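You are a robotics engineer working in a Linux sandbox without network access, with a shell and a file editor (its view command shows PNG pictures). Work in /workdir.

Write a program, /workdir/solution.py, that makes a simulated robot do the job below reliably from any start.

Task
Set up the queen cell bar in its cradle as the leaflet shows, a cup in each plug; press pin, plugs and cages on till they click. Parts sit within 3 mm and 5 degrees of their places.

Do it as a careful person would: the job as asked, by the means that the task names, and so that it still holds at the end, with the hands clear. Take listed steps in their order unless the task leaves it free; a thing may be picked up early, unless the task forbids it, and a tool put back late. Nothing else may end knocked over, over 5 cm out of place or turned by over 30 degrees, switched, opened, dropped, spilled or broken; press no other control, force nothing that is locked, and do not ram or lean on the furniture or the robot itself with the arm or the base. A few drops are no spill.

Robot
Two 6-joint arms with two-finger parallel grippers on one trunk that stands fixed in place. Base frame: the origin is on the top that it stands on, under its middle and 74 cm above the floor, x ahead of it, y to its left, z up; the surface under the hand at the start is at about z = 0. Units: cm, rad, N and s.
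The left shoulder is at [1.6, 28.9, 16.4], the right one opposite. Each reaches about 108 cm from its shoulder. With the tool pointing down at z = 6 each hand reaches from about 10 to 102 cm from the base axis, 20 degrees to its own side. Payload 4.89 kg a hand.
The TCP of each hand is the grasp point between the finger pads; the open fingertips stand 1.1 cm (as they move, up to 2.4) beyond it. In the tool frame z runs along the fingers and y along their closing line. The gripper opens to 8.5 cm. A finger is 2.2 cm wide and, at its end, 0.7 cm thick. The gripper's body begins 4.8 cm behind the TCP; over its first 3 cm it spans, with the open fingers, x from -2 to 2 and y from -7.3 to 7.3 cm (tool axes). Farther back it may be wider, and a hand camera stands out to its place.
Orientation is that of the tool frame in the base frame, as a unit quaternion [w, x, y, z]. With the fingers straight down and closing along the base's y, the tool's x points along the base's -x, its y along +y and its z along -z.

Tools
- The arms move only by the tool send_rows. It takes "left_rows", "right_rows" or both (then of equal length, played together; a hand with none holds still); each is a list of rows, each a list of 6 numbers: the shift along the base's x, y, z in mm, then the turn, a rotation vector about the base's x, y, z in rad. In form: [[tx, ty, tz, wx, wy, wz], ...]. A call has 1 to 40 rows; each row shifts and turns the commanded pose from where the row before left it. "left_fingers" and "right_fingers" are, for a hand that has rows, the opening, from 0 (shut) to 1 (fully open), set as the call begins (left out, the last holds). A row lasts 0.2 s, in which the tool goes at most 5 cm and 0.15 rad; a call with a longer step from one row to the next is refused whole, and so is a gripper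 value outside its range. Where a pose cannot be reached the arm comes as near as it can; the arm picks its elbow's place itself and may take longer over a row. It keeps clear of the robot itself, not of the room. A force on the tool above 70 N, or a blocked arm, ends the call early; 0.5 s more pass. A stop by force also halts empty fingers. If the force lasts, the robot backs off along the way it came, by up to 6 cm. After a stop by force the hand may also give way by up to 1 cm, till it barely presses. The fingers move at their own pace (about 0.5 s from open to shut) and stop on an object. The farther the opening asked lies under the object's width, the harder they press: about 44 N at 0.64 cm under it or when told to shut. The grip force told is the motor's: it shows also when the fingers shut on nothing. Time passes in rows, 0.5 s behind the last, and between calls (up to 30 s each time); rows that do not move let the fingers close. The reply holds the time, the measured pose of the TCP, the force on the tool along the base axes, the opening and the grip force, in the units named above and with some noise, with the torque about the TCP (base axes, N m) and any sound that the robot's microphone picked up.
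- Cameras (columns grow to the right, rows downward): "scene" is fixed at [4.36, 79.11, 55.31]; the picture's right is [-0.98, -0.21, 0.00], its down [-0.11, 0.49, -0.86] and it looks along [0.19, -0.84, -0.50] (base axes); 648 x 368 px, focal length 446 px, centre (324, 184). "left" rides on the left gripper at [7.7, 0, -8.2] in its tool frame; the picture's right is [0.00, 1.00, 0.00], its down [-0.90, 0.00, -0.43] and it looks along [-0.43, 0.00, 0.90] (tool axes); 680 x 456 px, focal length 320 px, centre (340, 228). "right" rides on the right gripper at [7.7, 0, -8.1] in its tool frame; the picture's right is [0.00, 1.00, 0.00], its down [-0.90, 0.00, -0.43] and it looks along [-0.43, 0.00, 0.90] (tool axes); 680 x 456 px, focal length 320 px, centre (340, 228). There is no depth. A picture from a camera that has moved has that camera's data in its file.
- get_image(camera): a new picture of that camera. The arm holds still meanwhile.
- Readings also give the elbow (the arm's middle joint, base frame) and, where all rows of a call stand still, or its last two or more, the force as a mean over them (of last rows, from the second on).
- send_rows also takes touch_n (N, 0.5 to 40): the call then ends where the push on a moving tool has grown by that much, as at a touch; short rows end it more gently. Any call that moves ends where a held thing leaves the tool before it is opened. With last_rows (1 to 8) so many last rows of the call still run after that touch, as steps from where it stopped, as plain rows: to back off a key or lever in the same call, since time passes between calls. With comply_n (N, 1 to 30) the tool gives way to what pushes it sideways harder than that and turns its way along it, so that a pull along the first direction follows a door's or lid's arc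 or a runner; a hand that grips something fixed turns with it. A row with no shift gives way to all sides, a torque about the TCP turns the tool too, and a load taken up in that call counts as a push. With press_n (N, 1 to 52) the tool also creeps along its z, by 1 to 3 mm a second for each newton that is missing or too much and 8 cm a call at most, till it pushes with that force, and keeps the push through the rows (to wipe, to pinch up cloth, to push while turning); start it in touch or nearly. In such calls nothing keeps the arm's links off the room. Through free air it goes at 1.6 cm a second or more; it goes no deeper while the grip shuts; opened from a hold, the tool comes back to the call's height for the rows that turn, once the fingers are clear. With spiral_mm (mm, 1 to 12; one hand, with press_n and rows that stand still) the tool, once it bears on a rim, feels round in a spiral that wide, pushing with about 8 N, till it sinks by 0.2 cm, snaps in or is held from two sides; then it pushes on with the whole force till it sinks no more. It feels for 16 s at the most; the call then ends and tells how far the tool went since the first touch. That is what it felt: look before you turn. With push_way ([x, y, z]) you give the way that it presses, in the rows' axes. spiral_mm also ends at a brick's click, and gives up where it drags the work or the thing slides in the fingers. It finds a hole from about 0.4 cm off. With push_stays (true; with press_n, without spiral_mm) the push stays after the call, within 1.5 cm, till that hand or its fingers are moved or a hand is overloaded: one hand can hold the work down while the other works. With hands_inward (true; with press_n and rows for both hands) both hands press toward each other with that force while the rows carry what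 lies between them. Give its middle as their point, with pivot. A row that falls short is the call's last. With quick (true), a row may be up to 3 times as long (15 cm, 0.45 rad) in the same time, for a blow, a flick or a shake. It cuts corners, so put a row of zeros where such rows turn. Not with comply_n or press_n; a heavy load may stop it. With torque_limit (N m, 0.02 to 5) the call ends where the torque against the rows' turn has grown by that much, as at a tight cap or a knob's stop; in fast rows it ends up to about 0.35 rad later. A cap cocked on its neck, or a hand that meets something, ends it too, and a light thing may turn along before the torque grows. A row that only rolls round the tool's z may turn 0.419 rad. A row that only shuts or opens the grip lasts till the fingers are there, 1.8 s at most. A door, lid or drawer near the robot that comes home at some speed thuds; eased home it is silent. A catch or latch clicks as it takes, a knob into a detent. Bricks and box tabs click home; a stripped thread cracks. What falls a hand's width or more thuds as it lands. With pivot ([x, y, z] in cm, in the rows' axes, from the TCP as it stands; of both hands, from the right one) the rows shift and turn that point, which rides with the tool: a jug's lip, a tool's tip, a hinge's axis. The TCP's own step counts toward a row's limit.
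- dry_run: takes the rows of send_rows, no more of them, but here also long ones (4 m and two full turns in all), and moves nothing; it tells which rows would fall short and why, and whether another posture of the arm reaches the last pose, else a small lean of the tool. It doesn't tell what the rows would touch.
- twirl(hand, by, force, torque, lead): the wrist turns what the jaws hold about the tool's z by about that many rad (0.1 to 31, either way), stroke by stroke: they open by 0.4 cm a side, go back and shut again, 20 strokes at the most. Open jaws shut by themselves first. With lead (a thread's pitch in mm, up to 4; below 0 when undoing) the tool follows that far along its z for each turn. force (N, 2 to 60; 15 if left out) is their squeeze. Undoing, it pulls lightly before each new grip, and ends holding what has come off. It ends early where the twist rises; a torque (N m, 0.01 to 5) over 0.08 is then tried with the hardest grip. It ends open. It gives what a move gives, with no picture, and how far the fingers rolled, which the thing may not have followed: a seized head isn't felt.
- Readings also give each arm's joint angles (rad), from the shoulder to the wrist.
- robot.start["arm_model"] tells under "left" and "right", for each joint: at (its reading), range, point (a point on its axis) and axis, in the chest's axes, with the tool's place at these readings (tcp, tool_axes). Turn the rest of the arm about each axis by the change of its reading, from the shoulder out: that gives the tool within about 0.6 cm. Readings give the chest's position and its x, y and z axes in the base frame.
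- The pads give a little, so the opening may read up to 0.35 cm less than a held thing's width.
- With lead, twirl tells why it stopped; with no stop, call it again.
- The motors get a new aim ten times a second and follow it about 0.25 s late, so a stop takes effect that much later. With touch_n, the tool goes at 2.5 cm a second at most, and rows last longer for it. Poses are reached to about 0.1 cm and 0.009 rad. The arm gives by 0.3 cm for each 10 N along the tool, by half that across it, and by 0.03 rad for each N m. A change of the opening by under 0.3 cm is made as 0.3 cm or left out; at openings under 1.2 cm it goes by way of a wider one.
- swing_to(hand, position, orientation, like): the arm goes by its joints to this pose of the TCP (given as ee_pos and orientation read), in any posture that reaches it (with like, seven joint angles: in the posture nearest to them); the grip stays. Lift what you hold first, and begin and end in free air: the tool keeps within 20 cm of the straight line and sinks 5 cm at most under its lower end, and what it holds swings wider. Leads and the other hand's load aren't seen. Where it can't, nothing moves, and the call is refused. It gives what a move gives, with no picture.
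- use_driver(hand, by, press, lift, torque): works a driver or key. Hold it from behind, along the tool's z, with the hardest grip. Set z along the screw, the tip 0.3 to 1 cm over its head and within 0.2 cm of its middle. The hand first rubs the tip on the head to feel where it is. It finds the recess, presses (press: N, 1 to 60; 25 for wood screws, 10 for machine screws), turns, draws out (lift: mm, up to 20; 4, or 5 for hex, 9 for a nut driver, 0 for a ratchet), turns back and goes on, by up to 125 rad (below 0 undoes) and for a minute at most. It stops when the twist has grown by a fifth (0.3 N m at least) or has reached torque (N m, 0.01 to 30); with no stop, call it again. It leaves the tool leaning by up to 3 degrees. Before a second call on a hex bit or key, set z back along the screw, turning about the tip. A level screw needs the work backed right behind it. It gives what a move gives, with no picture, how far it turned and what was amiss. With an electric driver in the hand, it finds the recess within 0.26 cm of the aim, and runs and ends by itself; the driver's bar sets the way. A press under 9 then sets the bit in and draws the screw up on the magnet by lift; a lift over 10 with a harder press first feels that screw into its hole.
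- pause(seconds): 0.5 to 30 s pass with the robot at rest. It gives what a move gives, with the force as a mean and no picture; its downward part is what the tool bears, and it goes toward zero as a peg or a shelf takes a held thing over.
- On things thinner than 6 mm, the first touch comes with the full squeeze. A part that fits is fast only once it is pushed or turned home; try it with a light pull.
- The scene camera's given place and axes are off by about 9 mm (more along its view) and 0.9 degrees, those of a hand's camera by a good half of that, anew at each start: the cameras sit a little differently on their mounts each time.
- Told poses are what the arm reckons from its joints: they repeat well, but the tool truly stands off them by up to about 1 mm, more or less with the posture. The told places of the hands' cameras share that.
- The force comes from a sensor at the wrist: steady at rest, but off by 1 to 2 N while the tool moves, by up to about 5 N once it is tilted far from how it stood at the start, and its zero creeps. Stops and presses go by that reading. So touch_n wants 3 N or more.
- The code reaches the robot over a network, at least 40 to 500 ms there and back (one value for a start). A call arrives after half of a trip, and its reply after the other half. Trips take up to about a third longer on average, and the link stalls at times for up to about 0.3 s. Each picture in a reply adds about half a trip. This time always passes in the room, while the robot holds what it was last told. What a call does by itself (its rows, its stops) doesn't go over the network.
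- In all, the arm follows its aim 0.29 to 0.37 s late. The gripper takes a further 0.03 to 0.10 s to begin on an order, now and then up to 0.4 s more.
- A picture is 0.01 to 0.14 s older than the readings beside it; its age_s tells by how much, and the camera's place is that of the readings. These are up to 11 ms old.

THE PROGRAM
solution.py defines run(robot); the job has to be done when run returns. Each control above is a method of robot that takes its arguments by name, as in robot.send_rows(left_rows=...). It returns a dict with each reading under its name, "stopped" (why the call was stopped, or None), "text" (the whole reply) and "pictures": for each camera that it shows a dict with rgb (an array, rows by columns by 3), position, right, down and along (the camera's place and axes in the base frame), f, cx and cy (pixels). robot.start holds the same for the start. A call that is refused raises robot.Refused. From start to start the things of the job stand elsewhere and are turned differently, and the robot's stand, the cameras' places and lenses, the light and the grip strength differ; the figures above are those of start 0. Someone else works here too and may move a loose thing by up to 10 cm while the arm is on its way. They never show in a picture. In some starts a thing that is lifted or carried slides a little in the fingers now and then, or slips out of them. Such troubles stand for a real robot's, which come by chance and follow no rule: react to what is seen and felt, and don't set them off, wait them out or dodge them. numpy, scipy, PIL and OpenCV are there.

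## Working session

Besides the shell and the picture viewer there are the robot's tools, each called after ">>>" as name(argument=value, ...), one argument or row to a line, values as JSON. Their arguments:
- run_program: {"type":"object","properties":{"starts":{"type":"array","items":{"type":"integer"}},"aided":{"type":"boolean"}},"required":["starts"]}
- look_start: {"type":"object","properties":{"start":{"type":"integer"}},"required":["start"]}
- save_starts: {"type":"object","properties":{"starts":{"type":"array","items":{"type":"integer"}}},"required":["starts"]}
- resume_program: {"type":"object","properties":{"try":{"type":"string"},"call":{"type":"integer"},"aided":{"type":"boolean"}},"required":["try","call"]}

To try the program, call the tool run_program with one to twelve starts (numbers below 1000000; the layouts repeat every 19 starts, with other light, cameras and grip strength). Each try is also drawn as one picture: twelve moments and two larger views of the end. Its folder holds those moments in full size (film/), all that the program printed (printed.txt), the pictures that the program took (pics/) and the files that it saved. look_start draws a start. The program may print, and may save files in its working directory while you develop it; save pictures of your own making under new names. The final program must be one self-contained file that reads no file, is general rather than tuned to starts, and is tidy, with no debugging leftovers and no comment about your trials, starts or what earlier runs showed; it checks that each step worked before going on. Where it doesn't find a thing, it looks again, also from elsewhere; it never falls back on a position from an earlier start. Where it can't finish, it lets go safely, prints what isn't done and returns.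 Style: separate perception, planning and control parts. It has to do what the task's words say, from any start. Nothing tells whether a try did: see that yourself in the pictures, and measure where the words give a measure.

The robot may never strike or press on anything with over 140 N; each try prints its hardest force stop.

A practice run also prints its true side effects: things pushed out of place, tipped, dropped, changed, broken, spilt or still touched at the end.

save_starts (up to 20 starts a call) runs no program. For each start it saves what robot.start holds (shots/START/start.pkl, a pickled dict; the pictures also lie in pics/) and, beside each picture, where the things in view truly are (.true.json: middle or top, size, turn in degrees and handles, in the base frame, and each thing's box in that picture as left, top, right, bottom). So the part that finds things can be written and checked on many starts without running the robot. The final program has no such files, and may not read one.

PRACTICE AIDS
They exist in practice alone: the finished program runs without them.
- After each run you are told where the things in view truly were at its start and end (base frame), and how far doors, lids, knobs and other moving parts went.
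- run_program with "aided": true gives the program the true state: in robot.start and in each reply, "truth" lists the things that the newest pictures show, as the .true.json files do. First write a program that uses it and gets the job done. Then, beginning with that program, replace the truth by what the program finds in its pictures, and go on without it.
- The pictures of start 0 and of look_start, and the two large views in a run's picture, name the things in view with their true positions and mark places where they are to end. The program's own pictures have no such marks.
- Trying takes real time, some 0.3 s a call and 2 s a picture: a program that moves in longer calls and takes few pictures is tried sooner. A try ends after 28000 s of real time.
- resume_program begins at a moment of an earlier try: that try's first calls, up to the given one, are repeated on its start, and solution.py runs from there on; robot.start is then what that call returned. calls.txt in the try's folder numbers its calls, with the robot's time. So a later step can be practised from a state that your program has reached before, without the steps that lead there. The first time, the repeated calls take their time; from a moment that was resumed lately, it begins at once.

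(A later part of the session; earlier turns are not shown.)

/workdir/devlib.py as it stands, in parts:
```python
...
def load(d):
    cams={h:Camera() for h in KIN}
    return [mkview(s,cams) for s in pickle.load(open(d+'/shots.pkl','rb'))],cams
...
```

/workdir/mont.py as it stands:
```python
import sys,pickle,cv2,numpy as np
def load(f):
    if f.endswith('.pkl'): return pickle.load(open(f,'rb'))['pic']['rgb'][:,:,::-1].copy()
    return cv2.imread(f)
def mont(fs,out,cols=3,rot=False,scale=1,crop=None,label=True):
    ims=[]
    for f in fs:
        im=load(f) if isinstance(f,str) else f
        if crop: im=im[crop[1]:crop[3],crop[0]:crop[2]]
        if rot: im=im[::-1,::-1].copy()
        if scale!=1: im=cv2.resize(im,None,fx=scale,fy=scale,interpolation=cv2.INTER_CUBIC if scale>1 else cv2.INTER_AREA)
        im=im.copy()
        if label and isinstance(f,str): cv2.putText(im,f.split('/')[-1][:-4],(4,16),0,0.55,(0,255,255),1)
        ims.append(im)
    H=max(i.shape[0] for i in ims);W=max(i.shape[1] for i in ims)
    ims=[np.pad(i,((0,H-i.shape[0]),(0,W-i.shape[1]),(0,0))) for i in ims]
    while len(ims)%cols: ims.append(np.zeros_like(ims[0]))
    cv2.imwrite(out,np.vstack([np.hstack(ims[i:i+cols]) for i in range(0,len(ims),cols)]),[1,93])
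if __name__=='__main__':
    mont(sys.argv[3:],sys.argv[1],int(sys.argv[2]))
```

```bash
cd /workdir; cat src/h_job.py
```

```text
# =============================================================================
# The job
# =============================================================================

class Job:
    """Looks over the bench, then fills the seats in the leaflet's order, checking each step."""

    STEPS = (BAR, PIN, PLUG, CUP, CAGE)
    TRIES_PER_SEAT = 12
    SURVEY_HEIGHT = 41.0
    # Views of the cradle for a right hand: yaw, tilt, distance, and the point aimed at along the cradle.
    CALIBRATION = ((0, 0.445, 22, 0), (0, 0, 15, 9), (-1.4, 0, 17, -8), (1.5, 0.9, 19, 8),
                   (2.6, 0.3, 20, -3), (-0.6, 0.6, 14, -10), (1.2, -0.2, 18, 0))

    def __init__(self, robot):
        readings = dict(robot.start)
        self.arms = {name: Arm(robot, name, readings) for name in ("left", "right")}
        self.arm = self.arms["left"]  # the arm that is out; the other one rests
        self.bench = self.planner = None
        self.held = None  # shape and grip of what the hand carries
        self.last_seen = []  # places near which a thing went missing
        grid = np.array(offsets(x=np.arange(8, 80, 2.0), y=np.arange(-84, 84, 2.0)))[:, :2]
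        self.keep_out = np.column_stack([grid, np.where(grid[:, 0] > 50, Bench.TALL_CLUTTER, 5)])

    # ---- moving about

    def other(self, arm):
        return next(other for other in self.arms.values() if other is not arm)

    def clearance(self, arm):
        return Clearance(arm.model, self.other(arm).spheres, self.bench.obstacles() if self.bench else self.keep_out)

    def drive(self, arm, goal):
        load = None
        if self.held and arm is self.arm:
            shape, grip = self.held
            load = grip.load(shape)
        for route in itertools.islice(Router(self.clearance(arm), arm.opening, load).routes(arm.pose, goal), 8):
            if arm.accepts(route):
                return arm.follow(route)
        raise Setback(f"the {arm.name} arm has no free way")

    def park(self, arm):
        if not arm.is_resting:
            self.drive(arm, arm.rest_pose)

    def travel(self, name, goal, opening=None):
        """Brings one hand to a pose, with the other arm parked."""
        self.park(self.other(self.arms[name]))
        self.arm = self.arms[name]
        if opening is not None and opening < self.arm.opening:
            self.arm.set_fingers(opening)
        self.drive(self.arm, goal)
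        if opening is not None:
            self.arm.set_fingers(opening)

    # ---- looking

    def view(self):
        return self.arm.view(self.other(self.arm))

    def look(self):
        view = self.view()
        self.bench.take_in(view)
        return view

    def views_from(self, name, poses):
        """Pictures from those of the poses that the hand can safely take."""
        views = []
        for pose in poses:
            self.park(self.other(self.arms[name]))
            room, body = self.clearance(self.arms[name]).along([pose], FULL_OPENING)
            if room > 0.5 and body > 0:
                with contextlib.suppress(Setback):
                    self.travel(name, pose, FULL_OPENING)
                    views.append(self.view())
        return views

    def look_at(self, point, distance, tilts, yaws=np.arange(12) * np.pi / 6):
        """A picture of a place by whichever hand gets there well; None if neither does."""
        options = self.planner.viewpoints(point, distance, [(yaw, tilt) for tilt in tilts for yaw in yaws], FULL_OPENING)
        for _, name, pose in sorted(options, key=lambda row: -row[0] - 0.4 * (row[1] == self.arm.name))[:4]:
            with contextlib.suppress(Setback):
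                self.travel(name, pose, FULL_OPENING)
                return self.look()
        return None

    def overview(self, shift):
        views = []
        for name, stations in (("left", (32, 4)), ("right", (-42, -15))):
            poses = [Pose((x, y + shift, self.SURVEY_HEIGHT) - tool_axes(0, tilt) @ CAMERA_MOUNT.p, tool_axes(0, tilt))
                     for y in stations for x, tilt in ((28, 0.445), (38, 0))]
            views += self.views_from(name, poses)
        return views

    def calibrate_hand(self, name, cradle):
        side, views = self.arms[name].model.mirror[1], []
        for swing in (0, 0.5, -0.5):
            views += self.views_from(name, [
                viewpoint(cradle.apply(np.array([side * along, 0, 2])), distance, side * yaw + swing, tilt)
                for yaw, tilt, distance, along in self.CALIBRATION])
            if len(views) >= 5:
                pose, support = calibrate(views, cradle)
                if support > 0.5:
                    return pose, views
        raise Setback(f"the {name} camera could not be matched to the cradle")

    def survey(self):
        """Finds the cradle, calibrates both cameras on it, and maps the bench."""
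        for arm in self.arms.values():
            arm.move(arm.pose.shifted(max(0, 36 - arm.pose.p[2]) * UP), 4.0)
        wide, cradle = [], None
        for shift in (0, 9, -9):
            wide += self.overview(shift)
            if wide and (cradle := find_cradle(wide)):
                break
        else:
            raise Setback("the cradle was not found")
        if leaflet := find_leaflet(wide):
            self.keep_out[:, 2] = 5
            self.keep_out = np.vstack([self.keep_out, leaflet.cloud, leaflet.cloud - (2, 0, 0)])
        poses, close = zip(*(self.calibrate_hand(name, cradle) for name in ("right", "left")))
        cradle = level_pose(*(poses[0].p + poses[1].p) / 2, poses[0].yaw + wrap(poses[1].yaw - poses[0].yaw) / 2)
        for pose, views in zip(poses, close):
            views[0].camera.lift = views[0].camera.lift + cradle.p - pose.p
        self.bench = Bench(cradle, find_leaflet(wide))
        self.planner = Planner({name: arm.model for name, arm in self.arms.items()},
                               {name: arm.model.spheres(arm.rest_pose, FULL_OPENING) for name, arm in self.arms.items()},
                               self.bench)
        if bar := find_bar(wide):
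            self.bench.note(bar)
        for view in wide + close[0] + close[1]:
            self.bench.take_in(view)

    def search(self, shape):
        """Looks for a part, first where one went missing, then all over the bench."""
        spots = [(point, 24, (tilt, 0.445)) for point in self.last_seen[::-1] for tilt in (0.445, 0.9, 0.0)]
        grid = [np.array([x, y, 0.0]) for x, ys in ((20, range(-66, 67, 26)), (46, range(66, -67, -26))) for y in ys]
        spots += [(point, distance, (tilt, 0.445)) for distance, tilt in ((30, 0.445), (22, 0.0), (22, 0.9)) for point in grid]
        self.last_seen, views = [], []
        for point, distance, tilts in spots:
            if view := self.look_at(point * (1, 1, 0), distance + 8 * (shape is BAR), tilts):
                views.append(view)
                if shape is BAR and (bar := find_bar(views[-3:])):
                    self.bench.note(bar)
            if self.bench.loose_ones(shape):
                return
        raise Unfinished(f"no loose {shape.name} can be found")

    # ---- handling

    def confirm(self, old):
        """Looks at a thing from the stand-off and returns it as it lies now."""
        view = self.look()
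        near = [thing for thing in self.bench.loose_ones(old.shape) if thing.overlaps(old)]
        if not near or (sighting := locate_resting(view, near[0], view.blocked)).support < (0.4 if near[0].is_usual else 0.55):
            self.bench.loose = [thing for thing in self.bench.loose if thing not in near]
            self.last_seen.append(old.middle)
            raise Setback("it is not where it was seen")
        near[0].pose, near[0].detail = sighting.thing.pose, sighting.thing.detail
        return near[0]

    def take(self, transfer):
        shape, grip, planned = transfer.thing.shape, transfer.grip, transfer.thing.pose
        grasp = transfer.pick.pose @ grip.tool
        with self.shunning(grasp):
            self.travel(transfer.arm, stand_off(grasp, Planner.STAND_OFF), transfer.pick.opening)
        thing = self.confirm(transfer.thing)
        pose = thing.pose @ planned.inverse() @ transfer.pick.pose
        stop = self.planner.best_stop(self.planner.clearance_at(transfer.arm, thing), shape, [pose], grip)
        if not pose.is_near(transfer.pick.pose, 1.5, 0.25) or not stop or stop.merit < transfer.pick.merit - 1:
            raise Setback("it lies otherwise than planned for")
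        grasp = pose @ grip.tool
        self.arm.set_fingers(stop.opening)
        self.arm.move(stand_off(grasp, 4.0))
        try:
            with self.shunning(grasp):
                self.arm.close_on(grasp, grip.width, shape.squeeze)
        except Setback:
            self.arm.back_off(stop.opening)
            self.look()
            raise
        self.bench.loose.remove(thing)
        self.held = shape, Grip(pose.inverse() @ self.arm.pose, grip.width)

    @contextlib.contextmanager
    def shunning(self, tool):
        """If the step fails, later plans keep away from this tool pose."""
        try:
            yield
        except Setback:
            self.planner.shunned.append(tool)
            raise

    def check_grip(self, tolerance):
        """Sees how the thing sits in the fingers now; a slide within the tolerance is left to the touch."""
        shape, grip = self.held
        if not self.arm.holds(grip.width, shape.squeeze):
            raise Setback("it left the fingers")
        sighting = locate_held(self.view(), Thing(shape, self.arm.pose @ grip.tool.inverse()))
        if sighting.support > 0.35 and np.linalg.norm(sighting.offset * (1, 0, 0.7, 0, 2, 0)) > tolerance:
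            grip = Grip(sighting.thing.pose.inverse() @ self.arm.pose, grip.width)
            self.held = shape, grip
        return grip

    def hover_over(self, stop, height, clearance, tolerance=0.35):
        """Carries the held thing over a stop and sets it straight there; returns the stop as it is now to be."""
        shape, grip = self.held
        for _ in range(3):
            tool = stop.pose @ grip.tool
            with self.shunning(tool):
                self.travel(self.arm.name, tool.shifted(height * UP))
            grip = self.check_grip(tolerance)
            stop = (self.planner.best_stop(clearance, shape, [stop.pose], grip)
                    or self.planner.best_stop(clearance, shape, Planner.spun(shape, stop.pose), grip))
            if not stop:
                break
            hover = (stop.pose @ grip.tool).shifted(height * UP)
            if self.arm.pose.is_near(hover, 0.8, 0.12):
                self.arm.move(hover)
                return stop
        raise Setback("it cannot be put there as it is held")

    def set_down(self, stop):
        stop = self.hover_over(stop, Planner.LIFT, self.planner.clearance(self.arm.name))
        shape, grip = self.held
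        self.arm.move((stop.pose @ grip.tool).shifted(0.8 * UP), 1.0)
        self.arm.move((stop.pose @ grip.tool).shifted(-0.4 * UP), 0.15, touch_n=3)
        self.arm.back_off(stop.opening)
        self.held = None
        self.bench.loose.append(Thing(shape, stop.pose))
        self.look()

    def insert(self, stop, seat):
        """Puts the held thing into its seat and lets go; returns whether it clicked."""
        shape = self.held[0]
        clearance = self.planner.clearance(self.arm.name, seat=Thing(shape, seat))
        for tolerance in (0.35, 0.12, 0.12):
            stop = self.hover_over(stop, shape.hover, clearance, tolerance)
            home = (stop.pose @ self.held[1].tool).shifted(-shape.short * UP)
            is_in = self.arm.press_home(home, shape)
            if not self.arm.holds(self.held[1].width, shape.squeeze):
                raise Setback("it left the fingers")
            if is_in:
                self.arm.back_off(stop.opening)
                self.held = None
                return self.arm.clicked
            self.arm.move(self.arm.pose.shifted((home.p[2] + shape.hover - self.arm.pose.p[2]) * UP), 1.0)
        self.planner.shunned.append(home)
        raise Setback("it did not find its seat")

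    def press_on(self, shape, seat):
        """Presses a part that stands in its seat the rest of the way; returns whether it is home."""
        for name, home in self.planner.pressing_poses(Thing(shape, seat), self.arm.name):
            with contextlib.suppress(Setback):
                self.travel(name, home.shifted(Planner.STAND_OFF * UP), 0.0)
                height = self.arm.press_on(home, (25, 34, 42) if shape.clicks else (shape.press,))
                return self.arm.clicked or height < 0.12
        return False

    def inspect(self, shape, seat):
        """Sees a thing in its seat, with a second and third look if the first leaves doubt."""
        sightings = []
        for tilts in ([] if shape is BAR else [None]) + [(1.05, 0.9, -0.1), (-0.15, 0.0, 0.445)]:
            across = self.bench.cradle.yaw + np.array([-1.57, -1.2, -1.95, 1.2, 1.57, 1.95])
            view = self.look_at(seat.p + UP, 22 if shape is BAR else 17, tilts, across) if tilts else self.view()
            if view:
                sightings.append(locate_seated(view, Thing(shape, seat), view.blocked))
                if sightings[-1].support > 0.45 and (sightings[-1].is_home or shape.clicks):
                    return sightings[-1]
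        return max((sighting for sighting in sightings if sighting.support > 0.4), key=lambda s: s.support, default=None)

    def fill(self, shape, seat):
        """One try at a seat, or one move that prepares it."""
        if not self.bench.loose_ones(shape):
            self.search(shape)
        transfer = self.planner.next_transfer(shape, seat, self.arm.name)
        if not transfer:
            self.last_seen += [thing.middle for thing in self.bench.loose_ones(shape)]
            self.bench.loose = [thing for thing in self.bench.loose if thing.shape is not shape]
            raise Setback("no hand has room to take it")
        self.take(transfer)
        if not self.arm.move(self.arm.pose.shifted(Planner.LIFT * UP)):
            raise Setback("lifting it was cut short")
        if not transfer.to_seat:
            return self.set_down(transfer.place)
        clicked = self.insert(transfer.place, seat)
        sighting = self.inspect(shape, seat)
        if not sighting:
            self.last_seen.append(seat.p)
            raise Setback("it is not seen in its seat")
        is_home = clicked if shape.clicks else sighting.is_home
        if not is_home and (shape is BAR or not self.press_on(shape, seat)):
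            self.bench.loose.append(sighting.thing)
            raise Setback("it is not home yet")
        self.bench.seated.append(Thing(shape, seat))

    def free_hand(self):
        """After a setback: sets down what the hand still holds, or notes where it was lost."""
        if not self.held:
            return
        shape, grip = self.held
        if self.arm.holds(grip.width, shape.squeeze) and (stop := self.planner.way_to_table(self.arm.name, shape, grip)):
            with contextlib.suppress(Setback):
                return self.set_down(stop)
        self.held = None
        self.last_seen.append(self.arm.pose.p)
        if self.arm.opening > grip.width - min(0.45, 0.6 * shape.squeeze):
            self.arm.move(self.arm.pose.shifted((1.0 - self.arm.pose.p[2]) * UP), 0.5, touch_n=4)
            self.arm.back_off(self.arm.opening + 1.0)
        elif self.arm.pose.p[2] < 14:
            self.arm.move(self.arm.pose.shifted(3 * UP))

    def assemble(self):
        for shape in self.STEPS:
            for seat in self.bench.open_seats(shape):
                self.planner.shunned.clear()
                for _ in range(self.TRIES_PER_SEAT):
                    try:
                        self.fill(shape, seat)
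                    except Setback as setback:
                        print(f"The {shape.name}: {setback}.")
                        self.free_hand()
                    if self.bench.is_taken(shape, seat):
                        break
                else:
                    raise Unfinished(f"a {shape.name} could not be seated")

    def clear_hands(self):
        for arm in (self.arm, self.other(self.arm)):
            try:
                self.park(arm)
            except Setback:
                arm.move(arm.pose.shifted(8 * UP), 0.5, touch_n=6)

    def left_undone(self):
        counts = {shape: len(self.bench.open_seats(shape)) if self.bench else len(Bench.places(shape))
                  for shape in self.STEPS}
        return [f"{count} x {shape.name}" for shape, count in counts.items() if count]


def run(robot):
    job = Job(robot)
    try:
        job.survey()
        job.assemble()
    except (Setback, Unfinished) as reason:
        print(f"Stopping: {reason}.")
    job.clear_hands()
    undone = job.left_undone()
    print("Not seated: " + ", ".join(undone) + "." if undone else "The cell bar is set up.")
```

```bash
cd /workdir; cat rec.py; echo ------; cat inject.py; echo ------; cat rv.py; echo -----; cat ed.py; cat lg.sh seg.sh sm.py; cat t20.py
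```

```text
# development recorder (never part of the final program)
import pickle,time,sys
np.set_printoptions(suppress=True,linewidth=200,precision=2)
_run=run
def _pk(t): return (getattr(t.shape,'name','leaflet'),t.pose.p,t.pose.R,t.detail)
def run(robot):
    LOG=open('log.txt','w'); REC=open('rec.pkl','wb'); S=dict(n=0,truth=None,job=None,t=0)
    def log(*a): print(*a,file=LOG,flush=True)
    def rec(**k): pickle.dump(k,REC); REC.flush()
    class Proxy:
        Refused=robot.Refused; start=robot.start
        def send_rows(s,**k):
            r=robot.send_rows(**k); h='left' if 'left_rows' in k else 'right'; S['t']=r['time_s']
            o={a:b for a,b in k.items() if 'rows' not in a}
            if o or r['stopped'] or r.get('heard') or 'leant' in r['text']:
                ex={a:b for a,b in r.items() if 'went' in a or a=='heard' or 'leant' in a or 'reach' in a}
                log('    send',r['time_s'],h,o,'->',r[h+'_ee_pos'],'F',r[h+'_ft_force'],'w',r[h+'_opening'],r[h+'_grasp_force'],ex,(r['stopped'] or '')[:110].replace('the force on the tool changed by as much as was asked; the commanded pose now lies on','TOUCH'))
            return r
        def dry_run(s,**k):
            r=robot.dry_run(**k)
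            if 'fall short' in r['text']: log('    DRY refused',r['text'][:300])
            return r
        def get_image(s,**k):
            r=robot.get_image(**k); S['n']+=1; S['truth']=r.get('truth'); S['pic']={a:b for a,b in r['pictures'][k['camera']].items() if a!='rgb'}; return r
    G=globals(); NM={'bar':'cell bar','cup':'cell cup','plug':'cup plug','cage':'queen cage','pin':'year pin'}
    def true(t):
        T=[x for x in S['truth'] or [] if x['name']==NM[t.shape.name]]
        if not T: return ''
        x=min(T,key=lambda x:np.linalg.norm(x['centre']-t.middle)); return f"err {t.middle-x['centre']} true {x['centre']} yaw {x['yaw']} tilt {x['tilt']}"
    def wrapf(obj,name,after=None,before=None):
        d=G if obj is None else None; f=G[name] if obj is None else getattr(obj,name)
        def g(*a,**k):
            if before: before(*a,**k)
            t=time.process_time(); r=f(*a,**k)
            if after: after(r,time.process_time()-t,*a,**k)
            return r
        if obj is None: G[name]=g
        else: setattr(obj,name,g)
    def a_view(v,dt,arm,o):
        v.n=S['n']; rec(kind='view',n=v.n,hand=arm.name,pic=S['pic'],tool=(v.tool.p,v.tool.R),opening=v.opening,spheres=v.robot_spheres,truth=S['truth'],t=S['t'],
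            cam=(v.camera.correction.p,v.camera.correction.R,v.camera.lift,v.camera.table_tone))
    wrapf(Arm,'view',a_view)
    for nm in ('locate_resting','locate_held','locate_seated'):
        def a_loc(s,dt,v,t,*a,nm=nm):
            if sys._getframe(2).f_code.co_name in ('likeliest','<listcomp>'): return
            log(f'  {nm} #{v.n} {t.shape.name} off {s.offset} sup {s.support:.2f} shown {s.shown:.2f} {dt:.1f}s',true(s.thing),'GUESS '+true(t).split('true')[0] if nm=='locate_held' else ''); rec(kind=nm,n=v.n,thing=_pk(t),found=_pk(s.thing),support=s.support,offset=s.offset)
        wrapf(None,nm,a_loc)
    def a_in(r,dt,b,v,*a): rec(kind='bench',n=v.n,fixed=[_pk(t) for t in b.fixed],loose=[_pk(t) for t in b.loose],seated=[_pk(t) for t in b.seated],bare=np.packbits(b.bare),covered=np.packbits(b.covered))
    wrapf(Bench,'take_in',a_in)
    def ang(p): return np.degrees(tool_angles(p.R)).round()[:2]
    def a_plan(w,dt,P,shape,seat,arm):
        log(f'PLAN t={S["t"]} {shape.name} seat {seat.p} loose {len(P.bench.loose_ones(shape))}/{len(P.bench.loose)} {dt:.1f}s',w and f'{w.arm} {"seat" if w.to_seat else "RELOC"} at {w.thing.middle} st {w.thing.stance} m={w.merit:.2f} g={w.grip.merit:.2f} w={w.grip.width} pick {ang(w.pick.pose@w.grip.tool)} {w.pick.merit:.2f} o={w.pick.opening:.1f} place {ang(w.place.pose@w.grip.tool)} {w.place.merit:.2f} o={w.place.opening:.1f}')
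    wrapf(Planner,'next_transfer',a_plan)
    wrapf(None,'calibrate',lambda r,dt,V,c:log('calibrate',len(V),r[0].p,round(np.degrees(r[0].yaw),2),round(r[1],2),'corr',V[0].camera.correction.p,'lift',V[0].camera.lift))
    wrapf(Arm,'press_home',lambda r,dt,a,home,*x:log(f'  press_home {x[0].name} ok={r} h={a.pose.p[2]-home.p[2]:.2f} clicked={a.clicked} lateral {(a.pose.p-home.p)[:2]}'))
    wrapf(Arm,'press_on',lambda r,dt,a,home,*x:log(f'  press_on h={r:.2f} clicked={a.clicked}'))
    wrapf(Job,'search',before=lambda j,s:log('SEARCH',s.name,j.last_seen))
    wrapf(Job,'survey',lambda r,dt,j:log('survey done',S['t'],sorted(t.shape.name for t in j.bench.loose)))
    init=Setback.__init__
    def sb(s,m): init(s,m); log('SETBACK',S['t'],'#%d'%S['n'],m)
    Setback.__init__=sb
    _run(Proxy()); log('END',S['t'],S['n'],'cpu',round(time.process_time()))
------
# practice only: lets things fall on purpose
RNG=np.random.default_rng()
FAULT=dict(chance=lambda job,shape:0.0,span=(0.3,1.0),job=None)
_drive=Job.drive; _follow=Arm.follow
def _drive2(job,arm,goal):
    FAULT['now']=bool(job.held) and arm is job.arm and np.linalg.norm(goal.p-arm.pose.p)>6 and RNG.random()<FAULT['chance'](job,job.held[0]); FAULT['job']=job
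    return _drive(job,arm,goal)
def _follow2(arm,route):
    if not FAULT.get('now'): return _follow(arm,route)
    FAULT['now']=False; shape,grip=FAULT['job'].held
    steps=np.vstack([route[0],*[divided(a,b,4.0,0.13)[1:] for a,b in zip(route,route[1:])]]); rows=list(Arm.rows_through(steps))
    k=max(1,int(round(len(rows)*RNG.uniform(*FAULT['span']))))
    for f in range(0,k,40): arm.send(rows[f:min(k,f+40)])
    print('INJECT drop',shape.name,(arm.pose@grip.tool.inverse()).apply(shape.middle).round(1))
    arm.send(rows[k:k+2]+[Arm.STILL]*3,grip.width+1.5); arm.send([Arm.STILL]*4,grip.width-shape.squeeze)
    raise Setback('the arm was held up on its way')
Job.drive=_drive2; Arm.follow=_follow2
------
from devlib import *
SH={s.name:s for s in (BAR,PIN,PLUG,CUP,CAGE,CRADLE)}; SH['leaflet']=LEAFLET
def th(t): return Thing(SH[t[0]],Pose(t[1],t[2]),t[3])
class Run:
    def __init__(s,d):
        s.d=d='/workdir/runs/'+d; s.R=[]
        f=open(d+'/rec.pkl','rb')
        while True:
            try: s.R.append(pickle.load(f))
            except Exception: break
        s.files=[x for x in sorted(glob.glob(d+'/pics/*.png'),key=lambda x:int(os.path.basename(x).split('_')[0])) if not os.path.basename(x).startswith('000')]
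        s.V={r['n']:r for r in s.R if r['kind']=='view'}
    def view(s,n):
        r=s.V[n]; last=[x for x in s.V.values() if x['hand']==r['hand']][-1]['cam']
        c=Camera(); c.correction=Pose(last[0],last[1]); c.lift=last[2]; c.table_tone=last[3]
        rgb=cv2.imread(s.files[n-1])[:,:,::-1].copy()
        v=View(dict(r['pic'],rgb=rgb),c,Pose(*r['tool']),r['opening'],r['spheres']); v.rgb=rgb; v.truth=r['truth']; v.n=n; return v
    def kind(s,k): return [r for r in s.R if r['kind']==k]
    def bench(s,n):
        r=[r for r in s.kind('bench') if r['n']<=n][-1]; F=[th(t) for t in r['fixed']]
        b=Bench(F[0].pose,F[1] if len(F)>1 else None); b.loose=[th(t) for t in r['loose']]; b.seated=[th(t) for t in r['seated']]
        sh=b.bare.shape; b.bare,b.covered=(np.unpackbits(r[k])[:sh[0]*sh[1]].reshape(sh)>0 for k in('bare','covered')); return b
def planner(b): return Planner(KIN,{h:k.spheres(k.pose_at(1,-.3,1.1),8.5) for h,k in KIN.items()},b)
def label(im,t): cv2.putText(im,t,(3,14),0,.5,(0,255,255),1); return im
def auto(v,things,size=360):
    w=max(30,min(220,.75*v.scale_at(things[0].middle)*max(2.5,getattr(things[0].shape,'length',29)))); return zoom(v,things,w=w,s=size/2/w)
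if __name__=='__main__':
    R=Run(sys.argv[1]); ims=[]
    for n in map(int,sys.argv[2:]):
        v=R.view(abs(n)); L=[r for r in R.R if r['kind'].startswith('locate') and r['n']==n]
        if L: ims+=[label(auto(v,[th(L[0]['thing'])],456),f'#{n} guess'),label(auto(v,[th(L[0]['found'])],456),f"fit {L[0]['support']:.2f}")]
        else: ims.append(label(bgr(v),f'#{abs(n)}'))
    mont(ims,'v/m.jpg',min(len(ims),4 if ims[0].shape[1]<500 else 3))
-----
def sub(p,*pairs):
    p='/workdir/'+p; s=open(p).read()
    for a,b in pairs:
        if isinstance(a,tuple):
            assert s.count(a[0])==1,(p,a[0],s.count(a[0])); i=s.index(a[0]); j=s.index(a[1],i+1) if a[1] else len(s); s=s[:i]+b+s[j:]
        else:
            assert s.count(a)==1,(p,a,s.count(a)); s=s.replace(a,b)
    open(p,'w').write(s)
#!/bin/bash
# lg.sh run from to [width]
sed -n "$2,$3p" runs/$1/log.txt | sed -E 's/stopped in row [0-9]+ \([a-z]+ hand\): //; s/the force on the tool changed by as much as was asked.*/TOUCH/; s/.push_way.: .0, 0, -1.//; s/it sank and bears.*/SANK/; s/.the [a-z]+ tool went since the first touch.:/went/; s/    send//; s/(right|left) //; s/[{}'"'"']//g; s/([0-9]\.[0-9]{2})[0-9]+/\1/g' | cut -c1-${4:-220}
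#!/bin/bash
# seg.sh run startpattern endpattern
for d in runs/$1*; do echo == $d; awk "/$2/{f=1} f{print} /$3/{f=0}" $d/log.txt | sed -E 's/stopped in row [0-9]+ \([a-z]+ hand\): //; s/the force on the tool changed by as much as was asked.*/TOUCH/; s/.push_way.: .0, 0, -1.//; s/it sank and bears.*/SANK/; s/.the [a-z]+ tool went since the first touch.:/went/; s/    send//; s/(right|left) //; s/[{}'"'"']//g' | cut -c1-${4:-200}; done
# summary of runs: in-hand errors of the guess, presses, setbacks
import sys,glob,re,numpy as np
for d in sorted(glob.glob(f'/workdir/runs/{sys.argv[1]}*')):
    print('==',d[14:])
    for l in open(d+'/log.txt'):
        l=l.rstrip()
        if 'locate_held' in l:
            f=lambda k:np.array(re.search(k+r' \[([^\]]*)\]',l).group(1).split(),float) if re.search(k+r' \[',l) else np.zeros(3)
            g,o=f('GUESS err'),f('off'); m=re.search(r'tilt (\d+)',l); tilt=int(m.group(1)) if m else -1
            if np.linalg.norm(g)>.25 or np.linalg.norm(o*(1,0,.7,0,2,0))>.22 or tilt>2 and tilt<85: print(l[2:200])
        elif 'press_on' in l and ('False' in l or 'pin' not in last): print(l)
        elif 'press_home' in l:
            last=l
            h=float(re.search(r'h=(\S+)',l).group(1))
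            if abs(h)>.25 and 'pin' not in l and 'cage' not in l or h>.55: print(l)
        elif re.search('SETBACK|DRY',l) and 'no hand has room' not in l: print(l[:200])
        elif 'survey done' in l and l.count("'")!=28: print(l)
        elif 'calibrate' in l and float(l.split('corr')[0].split()[-1])<.72: print(l)
from rv import *
for s in map(int,sys.argv[1:]):
    R=Run(f'022_start{s}'); N=max(R.V); n0=R.kind('locate_resting')[-1]['n']; V=[R.view(n) for n in range(n0+1,N+1)]; b=R.bench(N)
    x=[x for v in V for x in v.truth if x['name']=='cell bar'][-1]
    for use in (V,V[:3],V[:2]):
        t=time.time(); n,F=stray_fits(use,BAR,b.cradle,(32,28),b.fixed); F.sort(key=lambda f:-f[0])
        def d(f):
            T=f[2]; return f"{f[0]:.2f}/{f[1]:.2f} e{(T.pose.apply(.9*UP)-x['centre']).round(1)} t{np.degrees(np.arccos(T.pose.axis[2])):.0f}"
        other=[f for f in F if np.linalg.norm(f[2].middle-F[0][2].middle)>.6 or f[2].pose.axis@F[0][2].pose.axis<.95]
        print(s,len(use),x['centre'],x['tilt'],n,f'{time.time()-t:.0f}s',d(F[0]),'| next',d(other[0]),flush=True)
```

```bash
cd /workdir; cat devlib.py; cat exp_parts.py | head -50; ls runs | awk -F_ '{print $1}' | uniq -c | tr '\n' ' '; python - <<'E'
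import pickle,glob,numpy as np
# does the cradle ever move in a run?
for d in sorted(glob.glob('/workdir/runs/0[12]*')):
    try: f=open(d+'/rec.pkl','rb')
    except: continue
    C={}
    while True:
        try: r=pickle.load(f)
        except Exception: break
        if r['kind']=='view' and r['truth']:
            for x in r['truth']:
                if not any(k in x['name'] for k in ('cell cup','plug','cage','pin','cell bar')) or 'cradle' in x['name']: C.setdefault(x['name'],[]).append(x['centre'])
    m={k:np.ptp(np.array(v),axis=0).max().round(2) for k,v in C.items()}
    print(d[14:],{k:v for k,v in m.items() if v>0.05},end='; ')
print(C.keys())
E
```

```text
import pickle,glob,sys,time,json,os
sys.path.insert(0,'/workdir')
from core import *
from mont import mont
np.set_printoptions(suppress=True,linewidth=170,precision=3)
ST=pickle.load(open('/workdir/shots/0/start.pkl','rb'))
KIN={h:Kinematics(ST['arm_model'][h],ST['chest position']) for h in('left','right')}
def tool(rd,h):
    w,x,y,z=rd[h+'_orientation']; return Pose(np.array(rd[h+'_ee_pos'],float),Rotation.from_quat([x,y,z,w]).as_matrix())
def mkview(s,cams):
    h=s['hand']; o='left' if h=='right' else 'right'; rd=s['read']; t=tool(rd,h)
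    sph=np.vstack([np.concatenate(list(KIN[h].solve(*stacked([t]))[2].values()),1)[0],KIN[o].spheres(tool(rd,o),rd[o+'_opening'])])
    v=View(s['pic'],cams[h],t,min(8.5,max(0,rd[h+'_opening'])),sph); v.rgb=s['pic']['rgb']; v.tag=s.get('tag'); v.hand=h; v.truth=s.get('truth'); return v
def load(d):
    cams={h:Camera() for h in KIN}
    return [mkview(s,cams) for s in pickle.load(open(d+'/shots.pkl','rb'))],cams
def bgr(v): return v.rgb[:,:,::-1].copy()
def outline(im,m,col):
    cv2.drawContours(im,cv2.findContours(m.astype(np.uint8),cv2.RETR_LIST,cv2.CHAIN_APPROX_NONE)[0],-1,col,1); return im
def classes(v):
    im=np.zeros(v.size+(3,),np.uint8)
    for k,c in dict(table=(90,110,60),blue=(255,0,0),orange=(0,140,255),brown=(20,40,130),cream=(200,240,255),dark=(0,0,0)).items(): im[v.colours[k]]=c
    return outline(im,v.blocked,(255,0,255))
def zoom(v,things,c=None,w=50,s=3,cols=((0,255,255),(255,0,255),(0,255,0))):
    if c is None: c=v.project(things[0].middle)
    x0,y0=int(c[0]-w),int(c[1]-w)
    im=cv2.warpAffine(bgr(v),np.float32([[s,0,(.5-x0)*s-.5],[0,s,(.5-y0)*s-.5]]),(int(2*w*s),int(2*w*s)),flags=cv2.INTER_CUBIC)
    for t,col in zip(things,list(cols)*9):
        P,_=t.shape.edges(t.pose.inverse().apply(v.pose.p))
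        for p in v.project(t.pose.apply(P)): cv2.circle(im,(int((p[0]-x0+.5)*s),int((p[1]-y0+.5)*s)),1,col,-1)
    return im
_=0
NAMES={'cell bar':BAR,'cell cup':CUP,'cup plug':PLUG,'queen cage':CAGE,'year pin':PIN}
def setup(d):
    V,cams=load(d); S=[v for v in V if v.tag=='survey']; c=find_cradle(S); ps=[]
    for h in cams: ps.append(calibrate([v for v in V if v.tag=='cal' and v.hand==h],c)[0])
    c=level_pose(*(ps[0].p+ps[1].p)/2,(ps[0].yaw+ps[1].yaw)/2)
    return V,S,cams,c
def run(robot):
    job=Job(robot); job.survey(); b=job.bench; c=b.cradle
    first=[BAR] if robot.start['left_ee_pos'][0]*100%2<1 else [BAR,PIN,PLUG]
    job.STEPS=first; job.assemble()
    FAULT.update(chance=lambda j,s:1.0,span=(0.8,1.0))
    for shape in [s for s in Job.STEPS if s not in first]:
        for seat in b.open_seats(shape):
            ways=[w for t in b.loose_ones(shape) for w in job.planner.transfers(t,[seat],True)]
            if not ways: continue
            w=max(ways,key=lambda w:w.merit)
            try:
                job.take(w); job.arm.move(job.arm.pose.shifted(3*UP)); job.hover_over(w.place,shape.hover,job.planner.clearance(job.arm.name,seat=Thing(shape,seat)))
            except Setback: pass
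            if job.held and job.arm.holds(job.held[1].width,shape.squeeze): job.free_hand(); continue
            job.free_hand()
            for d,tilts,yaws in ((24,(0.445,),None),(22,(0.95,0.9,-0.1),(1.57,1.3,1.8)),(22,(0.95,0.9,-0.1),(-1.57,-1.3,-1.8))):
                job.look_at(seat.p*(1,1,0),d,tilts,*([c.yaw+np.array(yaws)] if yaws else []))
      1 002       1 003       1 004       1 005       1 006       1 007       1 008       1 009       1 010       1 011       3 012       9 013       1 014       1 015       1 016       8 017      12 018       1 019       1 020       8 021      12 022       6 023      12 024 014_start0 {'top bar': np.float64(10.6), 'bottom bar': np.float64(10.0)}; 015_start0 {'top bar': np.float64(10.6), 'bottom bar': np.float64(5.0)}; 016_start0 {'top bar': np.float64(10.6), 'bottom bar': np.float64(10.0)}; 017_start1 {'bottom bar': np.float64(10.0), 'top bar': np.float64(10.6)}; 017_start2 {'top bar': np.float64(10.6), 'bottom bar': np.float64(5.0)}; 017_start3 {'top bar': np.float64(10.6), 'bottom bar': np.float64(10.0)}; 017_start4 {'bottom bar': np.float64(10.0), 'top bar': np.float64(10.6)}; 017_start5 {'top bar': np.float64(10.6), 'bottom bar': np.float64(10.0)}; 017_start6 {'top bar': np.float64(5.3)}; 017_start7 {'bottom bar': np.float64(10.0), 'top bar': np.float64(10.6)}; 017_start9 {'top bar': np.float64(10.6), 'bottom bar': np.float64(10.0)}; 018_start10 {'top bar': np.float64(10.6), 'bottom bar': np.float64(10.0)}; 018_start11 {'top bar': np.float64(10.6), 'bottom bar': np.float64(10.0)}; 018_start12 {'top bar': np.float64(10.6), 'bottom bar': np.float64(10.0)}; 018_start13 {'bottom bar': np.float64(10.0), 'top bar': np.float64(10.6)}; 018_start14 {'top bar': np.float64(10.6), 'bottom bar': np.float64(5.0)}; 018_start15 {'top bar':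 np.float64(10.6), 'bottom bar': np.float64(10.0)}; 018_start16 {'bottom bar': np.float64(10.0), 'top bar': np.float64(10.6)}; 018_start17 {'bottom bar': np.float64(5.0), 'top bar': np.float64(10.6)}; 018_start18 {'bottom bar': np.float64(10.0), 'top bar': np.float64(10.6)}; 018_start27 {'top bar': np.float64(10.6), 'bottom bar': np.float64(10.0)}; 018_start6 {'top bar': np.float64(10.6), 'bottom bar': np.float64(5.0)}; 018_start7 {'bottom bar': np.float64(10.0), 'top bar': np.float64(10.6)}; 021_start12 {'top bar': np.float64(10.6), 'bottom bar': np.float64(10.0)}; 021_start13 {'bottom bar': np.float64(5.0), 'top bar': np.float64(10.6)}; 021_start17 {'bottom bar': np.float64(10.0), 'top bar': np.float64(10.6)}; 021_start20 {'bottom bar': np.float64(10.0), 'top bar': np.float64(10.6)}; 021_start21 {'top bar': np.float64(10.6), 'bottom bar': np.float64(5.0)}; 021_start22 {'top bar': np.float64(10.6), 'bottom bar': np.float64(10.0), 'leaflet': np.float64(93.9)}; 021_start23 {'bottom bar': np.float64(10.0), 'top bar': np.float64(10.6)}; 021_start7 {'bottom bar': np.float64(10.0), 'top bar': np.float64(10.6)}; 022_start0 {'top bar': np.float64(10.6)}; 022_start1 {'bottom bar': np.float64(5.0), 'top bar': np.float64(5.3)}; 022_start10 {'top bar': np.float64(10.6)}; 022_start11 {'top bar': np.float64(10.6)}; 022_start13 {'bottom bar': np.float64(5.0), 'top bar': np.float64(10.6)}; 022_start14 {'top bar': np.float64(10.6), 'bottom bar': np.float64(5.0)}; 022_start3 {'top bar': np.float64(10.6)}; 022_start4 {'bottom bar': np.float64(5.0), 'top bar': np.float64(10.6)}; 022_start5 {'top bar': np.float64(10.6)}; 022_start6 {'top bar': np.float64(5.3)}; 022_start7 {'bottom bar': np.float64(10.0), 'top bar': np.float64(10.6)}; 022_start9 {'top bar': np.float64(10.6)}; 023_start0 {'top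 bar': np.float64(10.6), 'bottom bar': np.float64(10.0)}; 023_start11 {'top bar': np.float64(10.6), 'bottom bar': np.float64(10.0)}; 023_start14 {'top bar': np.float64(10.6), 'bottom bar': np.float64(5.0)}; 023_start4 {'bottom bar': np.float64(10.0), 'top bar': np.float64(10.6)}; 023_start5 {'top bar': np.float64(10.6), 'bottom bar': np.float64(5.0)}; 023_start7 {'bottom bar': np.float64(10.0), 'top bar': np.float64(10.6)}; 024_start12 {'top bar': np.float64(10.6), 'bottom bar': np.float64(10.0)}; 024_start24 {'top bar': np.float64(10.6), 'bottom bar': np.float64(10.0)}; 024_start25 {'top bar': np.float64(10.6), 'bottom bar': np.float64(5.0)}; 024_start26 {'bottom bar': np.float64(10.0), 'top bar': np.float64(10.6)}; 024_start28 {'top bar': np.float64(10.6), 'bottom bar': np.float64(10.0)}; 024_start29 {'top bar': np.float64(10.6), 'bottom bar': np.float64(10.0)}; 024_start30 {'top bar': np.float64(10.6), 'bottom bar': np.float64(10.0)}; 024_start31 {'top bar': np.float64(10.6), 'bottom bar': np.float64(10.0), 'leaflet': np.float64(97.7)}; 024_start32 {'bottom bar': np.float64(5.0), 'top bar': np.float64(10.6)}; 024_start33 {'top bar': np.float64(10.6), 'bottom bar': np.float64(10.0), 'leaflet': np.float64(94.4)}; 024_start34 {'top bar': np.float64(10.6), 'bottom bar': np.float64(5.0)}; 024_start35 {'bottom bar': np.float64(10.0), 'top bar': np.float64(10.6)}; dict_keys(['bottom bar', 'top bar', 'leaflet'])
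```

```bash
cd /workdir; python - <<'E'
import pickle
for d in ('024_start33','024_start31','021_start22'):
    f=open(f'runs/{d}/rec.pkl','rb'); seen={}
    while True:
        try: r=pickle.load(f)
        except Exception: break
        if r['kind']=='view' and r['truth']:
            for x in r['truth']:
                if x['name'] in('leaflet','top bar','bottom bar'): seen.setdefault((x['name'],str(x.get('centre')),str(x.get('size'))),[]).append(r['n'])
    print(d)
    for k,v in seen.items(): print('  ',k,v[:3],v[-1],len(v))
E
```

```text
024_start33
   ('top bar', '[34.3, 55.5, 0.9]', '[24.8, 2.2, 1.8]') [1, 32, 54] 135 20
   ('bottom bar', '[29.0, 56.0, 0.5]', '[21.0, 1.8, 1.0]') [1, 29, 35] 135 15
   ('top bar', '[39.6, 55.5, 0.9]', '[24.8, 2.2, 1.8]') [1, 2, 26] 135 16
   ('top bar', '[44.9, 55.5, 0.9]', '[24.8, 2.2, 1.8]') [2, 26, 55] 135 10
   ('leaflet', '[62.5, -9.4, 13.3]', '[42.0, 19.3, 26.5]') [3, 4, 6] 138 85
   ('bottom bar', '[24.0, 56.0, 0.5]', '[21.0, 1.8, 1.0]') [29, 35, 50] 133 9
   ('bottom bar', '[19.0, 56.0, 0.5]', '[21.0, 1.8, 1.0]') [108, 109, 120] 133 6
   ('leaflet', '[61.4, 85.0, 13.3]', '[42.0, 19.3, 26.5]') [110] 110 1
024_start31
   ('top bar', '[34.3, 25.5, 0.9]', '[24.8, 2.2, 1.8]') [1, 2, 3] 72 10
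   ('bottom bar', '[29.0, 26.0, 0.5]', '[21.0, 1.8, 1.0]') [1, 3, 45] 72 10
   ('top bar', '[39.6, 25.5, 0.9]', '[24.8, 2.2, 1.8]') [1, 2, 3] 71 8
   ('bottom bar', '[24.0, 26.0, 0.5]', '[21.0, 1.8, 1.0]') [1, 58, 60] 72 6
   ('top bar', '[44.9, 25.5, 0.9]', '[24.8, 2.2, 1.8]') [1, 2, 4] 31 4
   ('bottom bar', '[19.0, 26.0, 0.5]', '[21.0, 1.8, 1.0]') [1, 2, 45] 66 10
   ('leaflet', '[61.4, 55.0, 13.3]', '[42.0, 19.3, 26.5]') [2] 2 1
   ('leaflet', '[60.3, -42.7, 13.3]', '[42.0, 19.3, 26.5]') [5, 6, 8] 74 49
021_start22
   ('top bar', '[34.3, 55.5, 0.9]', '[24.8, 2.2, 1.8]') [1, 2, 12] 55 15
   ('bottom bar', '[29.0, 56.0, 0.5]', '[21.0, 1.8, 1.0]') [1, 2, 28] 55 14
   ('top bar', '[39.6, 55.5, 0.9]', '[24.8, 2.2, 1.8]') [1, 2, 30] 55 12
   ('top bar', '[44.9, 55.5, 0.9]', '[24.8, 2.2, 1.8]') [2, 30, 31] 55 11
   ('leaflet', '[58.5, -8.9, 13.3]', '[42.0, 19.3, 26.5]') [3, 4, 6] 58 35
   ('bottom bar', '[24.0, 56.0, 0.5]', '[21.0, 1.8, 1.0]') [28, 29, 40] 55 10
   ('bottom bar', '[19.0, 56.0, 0.5]', '[21.0, 1.8, 1.0]') [29, 40, 41] 54 8
   ('leaflet', '[61.4, 85.0, 13.3]', '[42.0, 19.3, 26.5]') [30, 42, 54] 54 3
```

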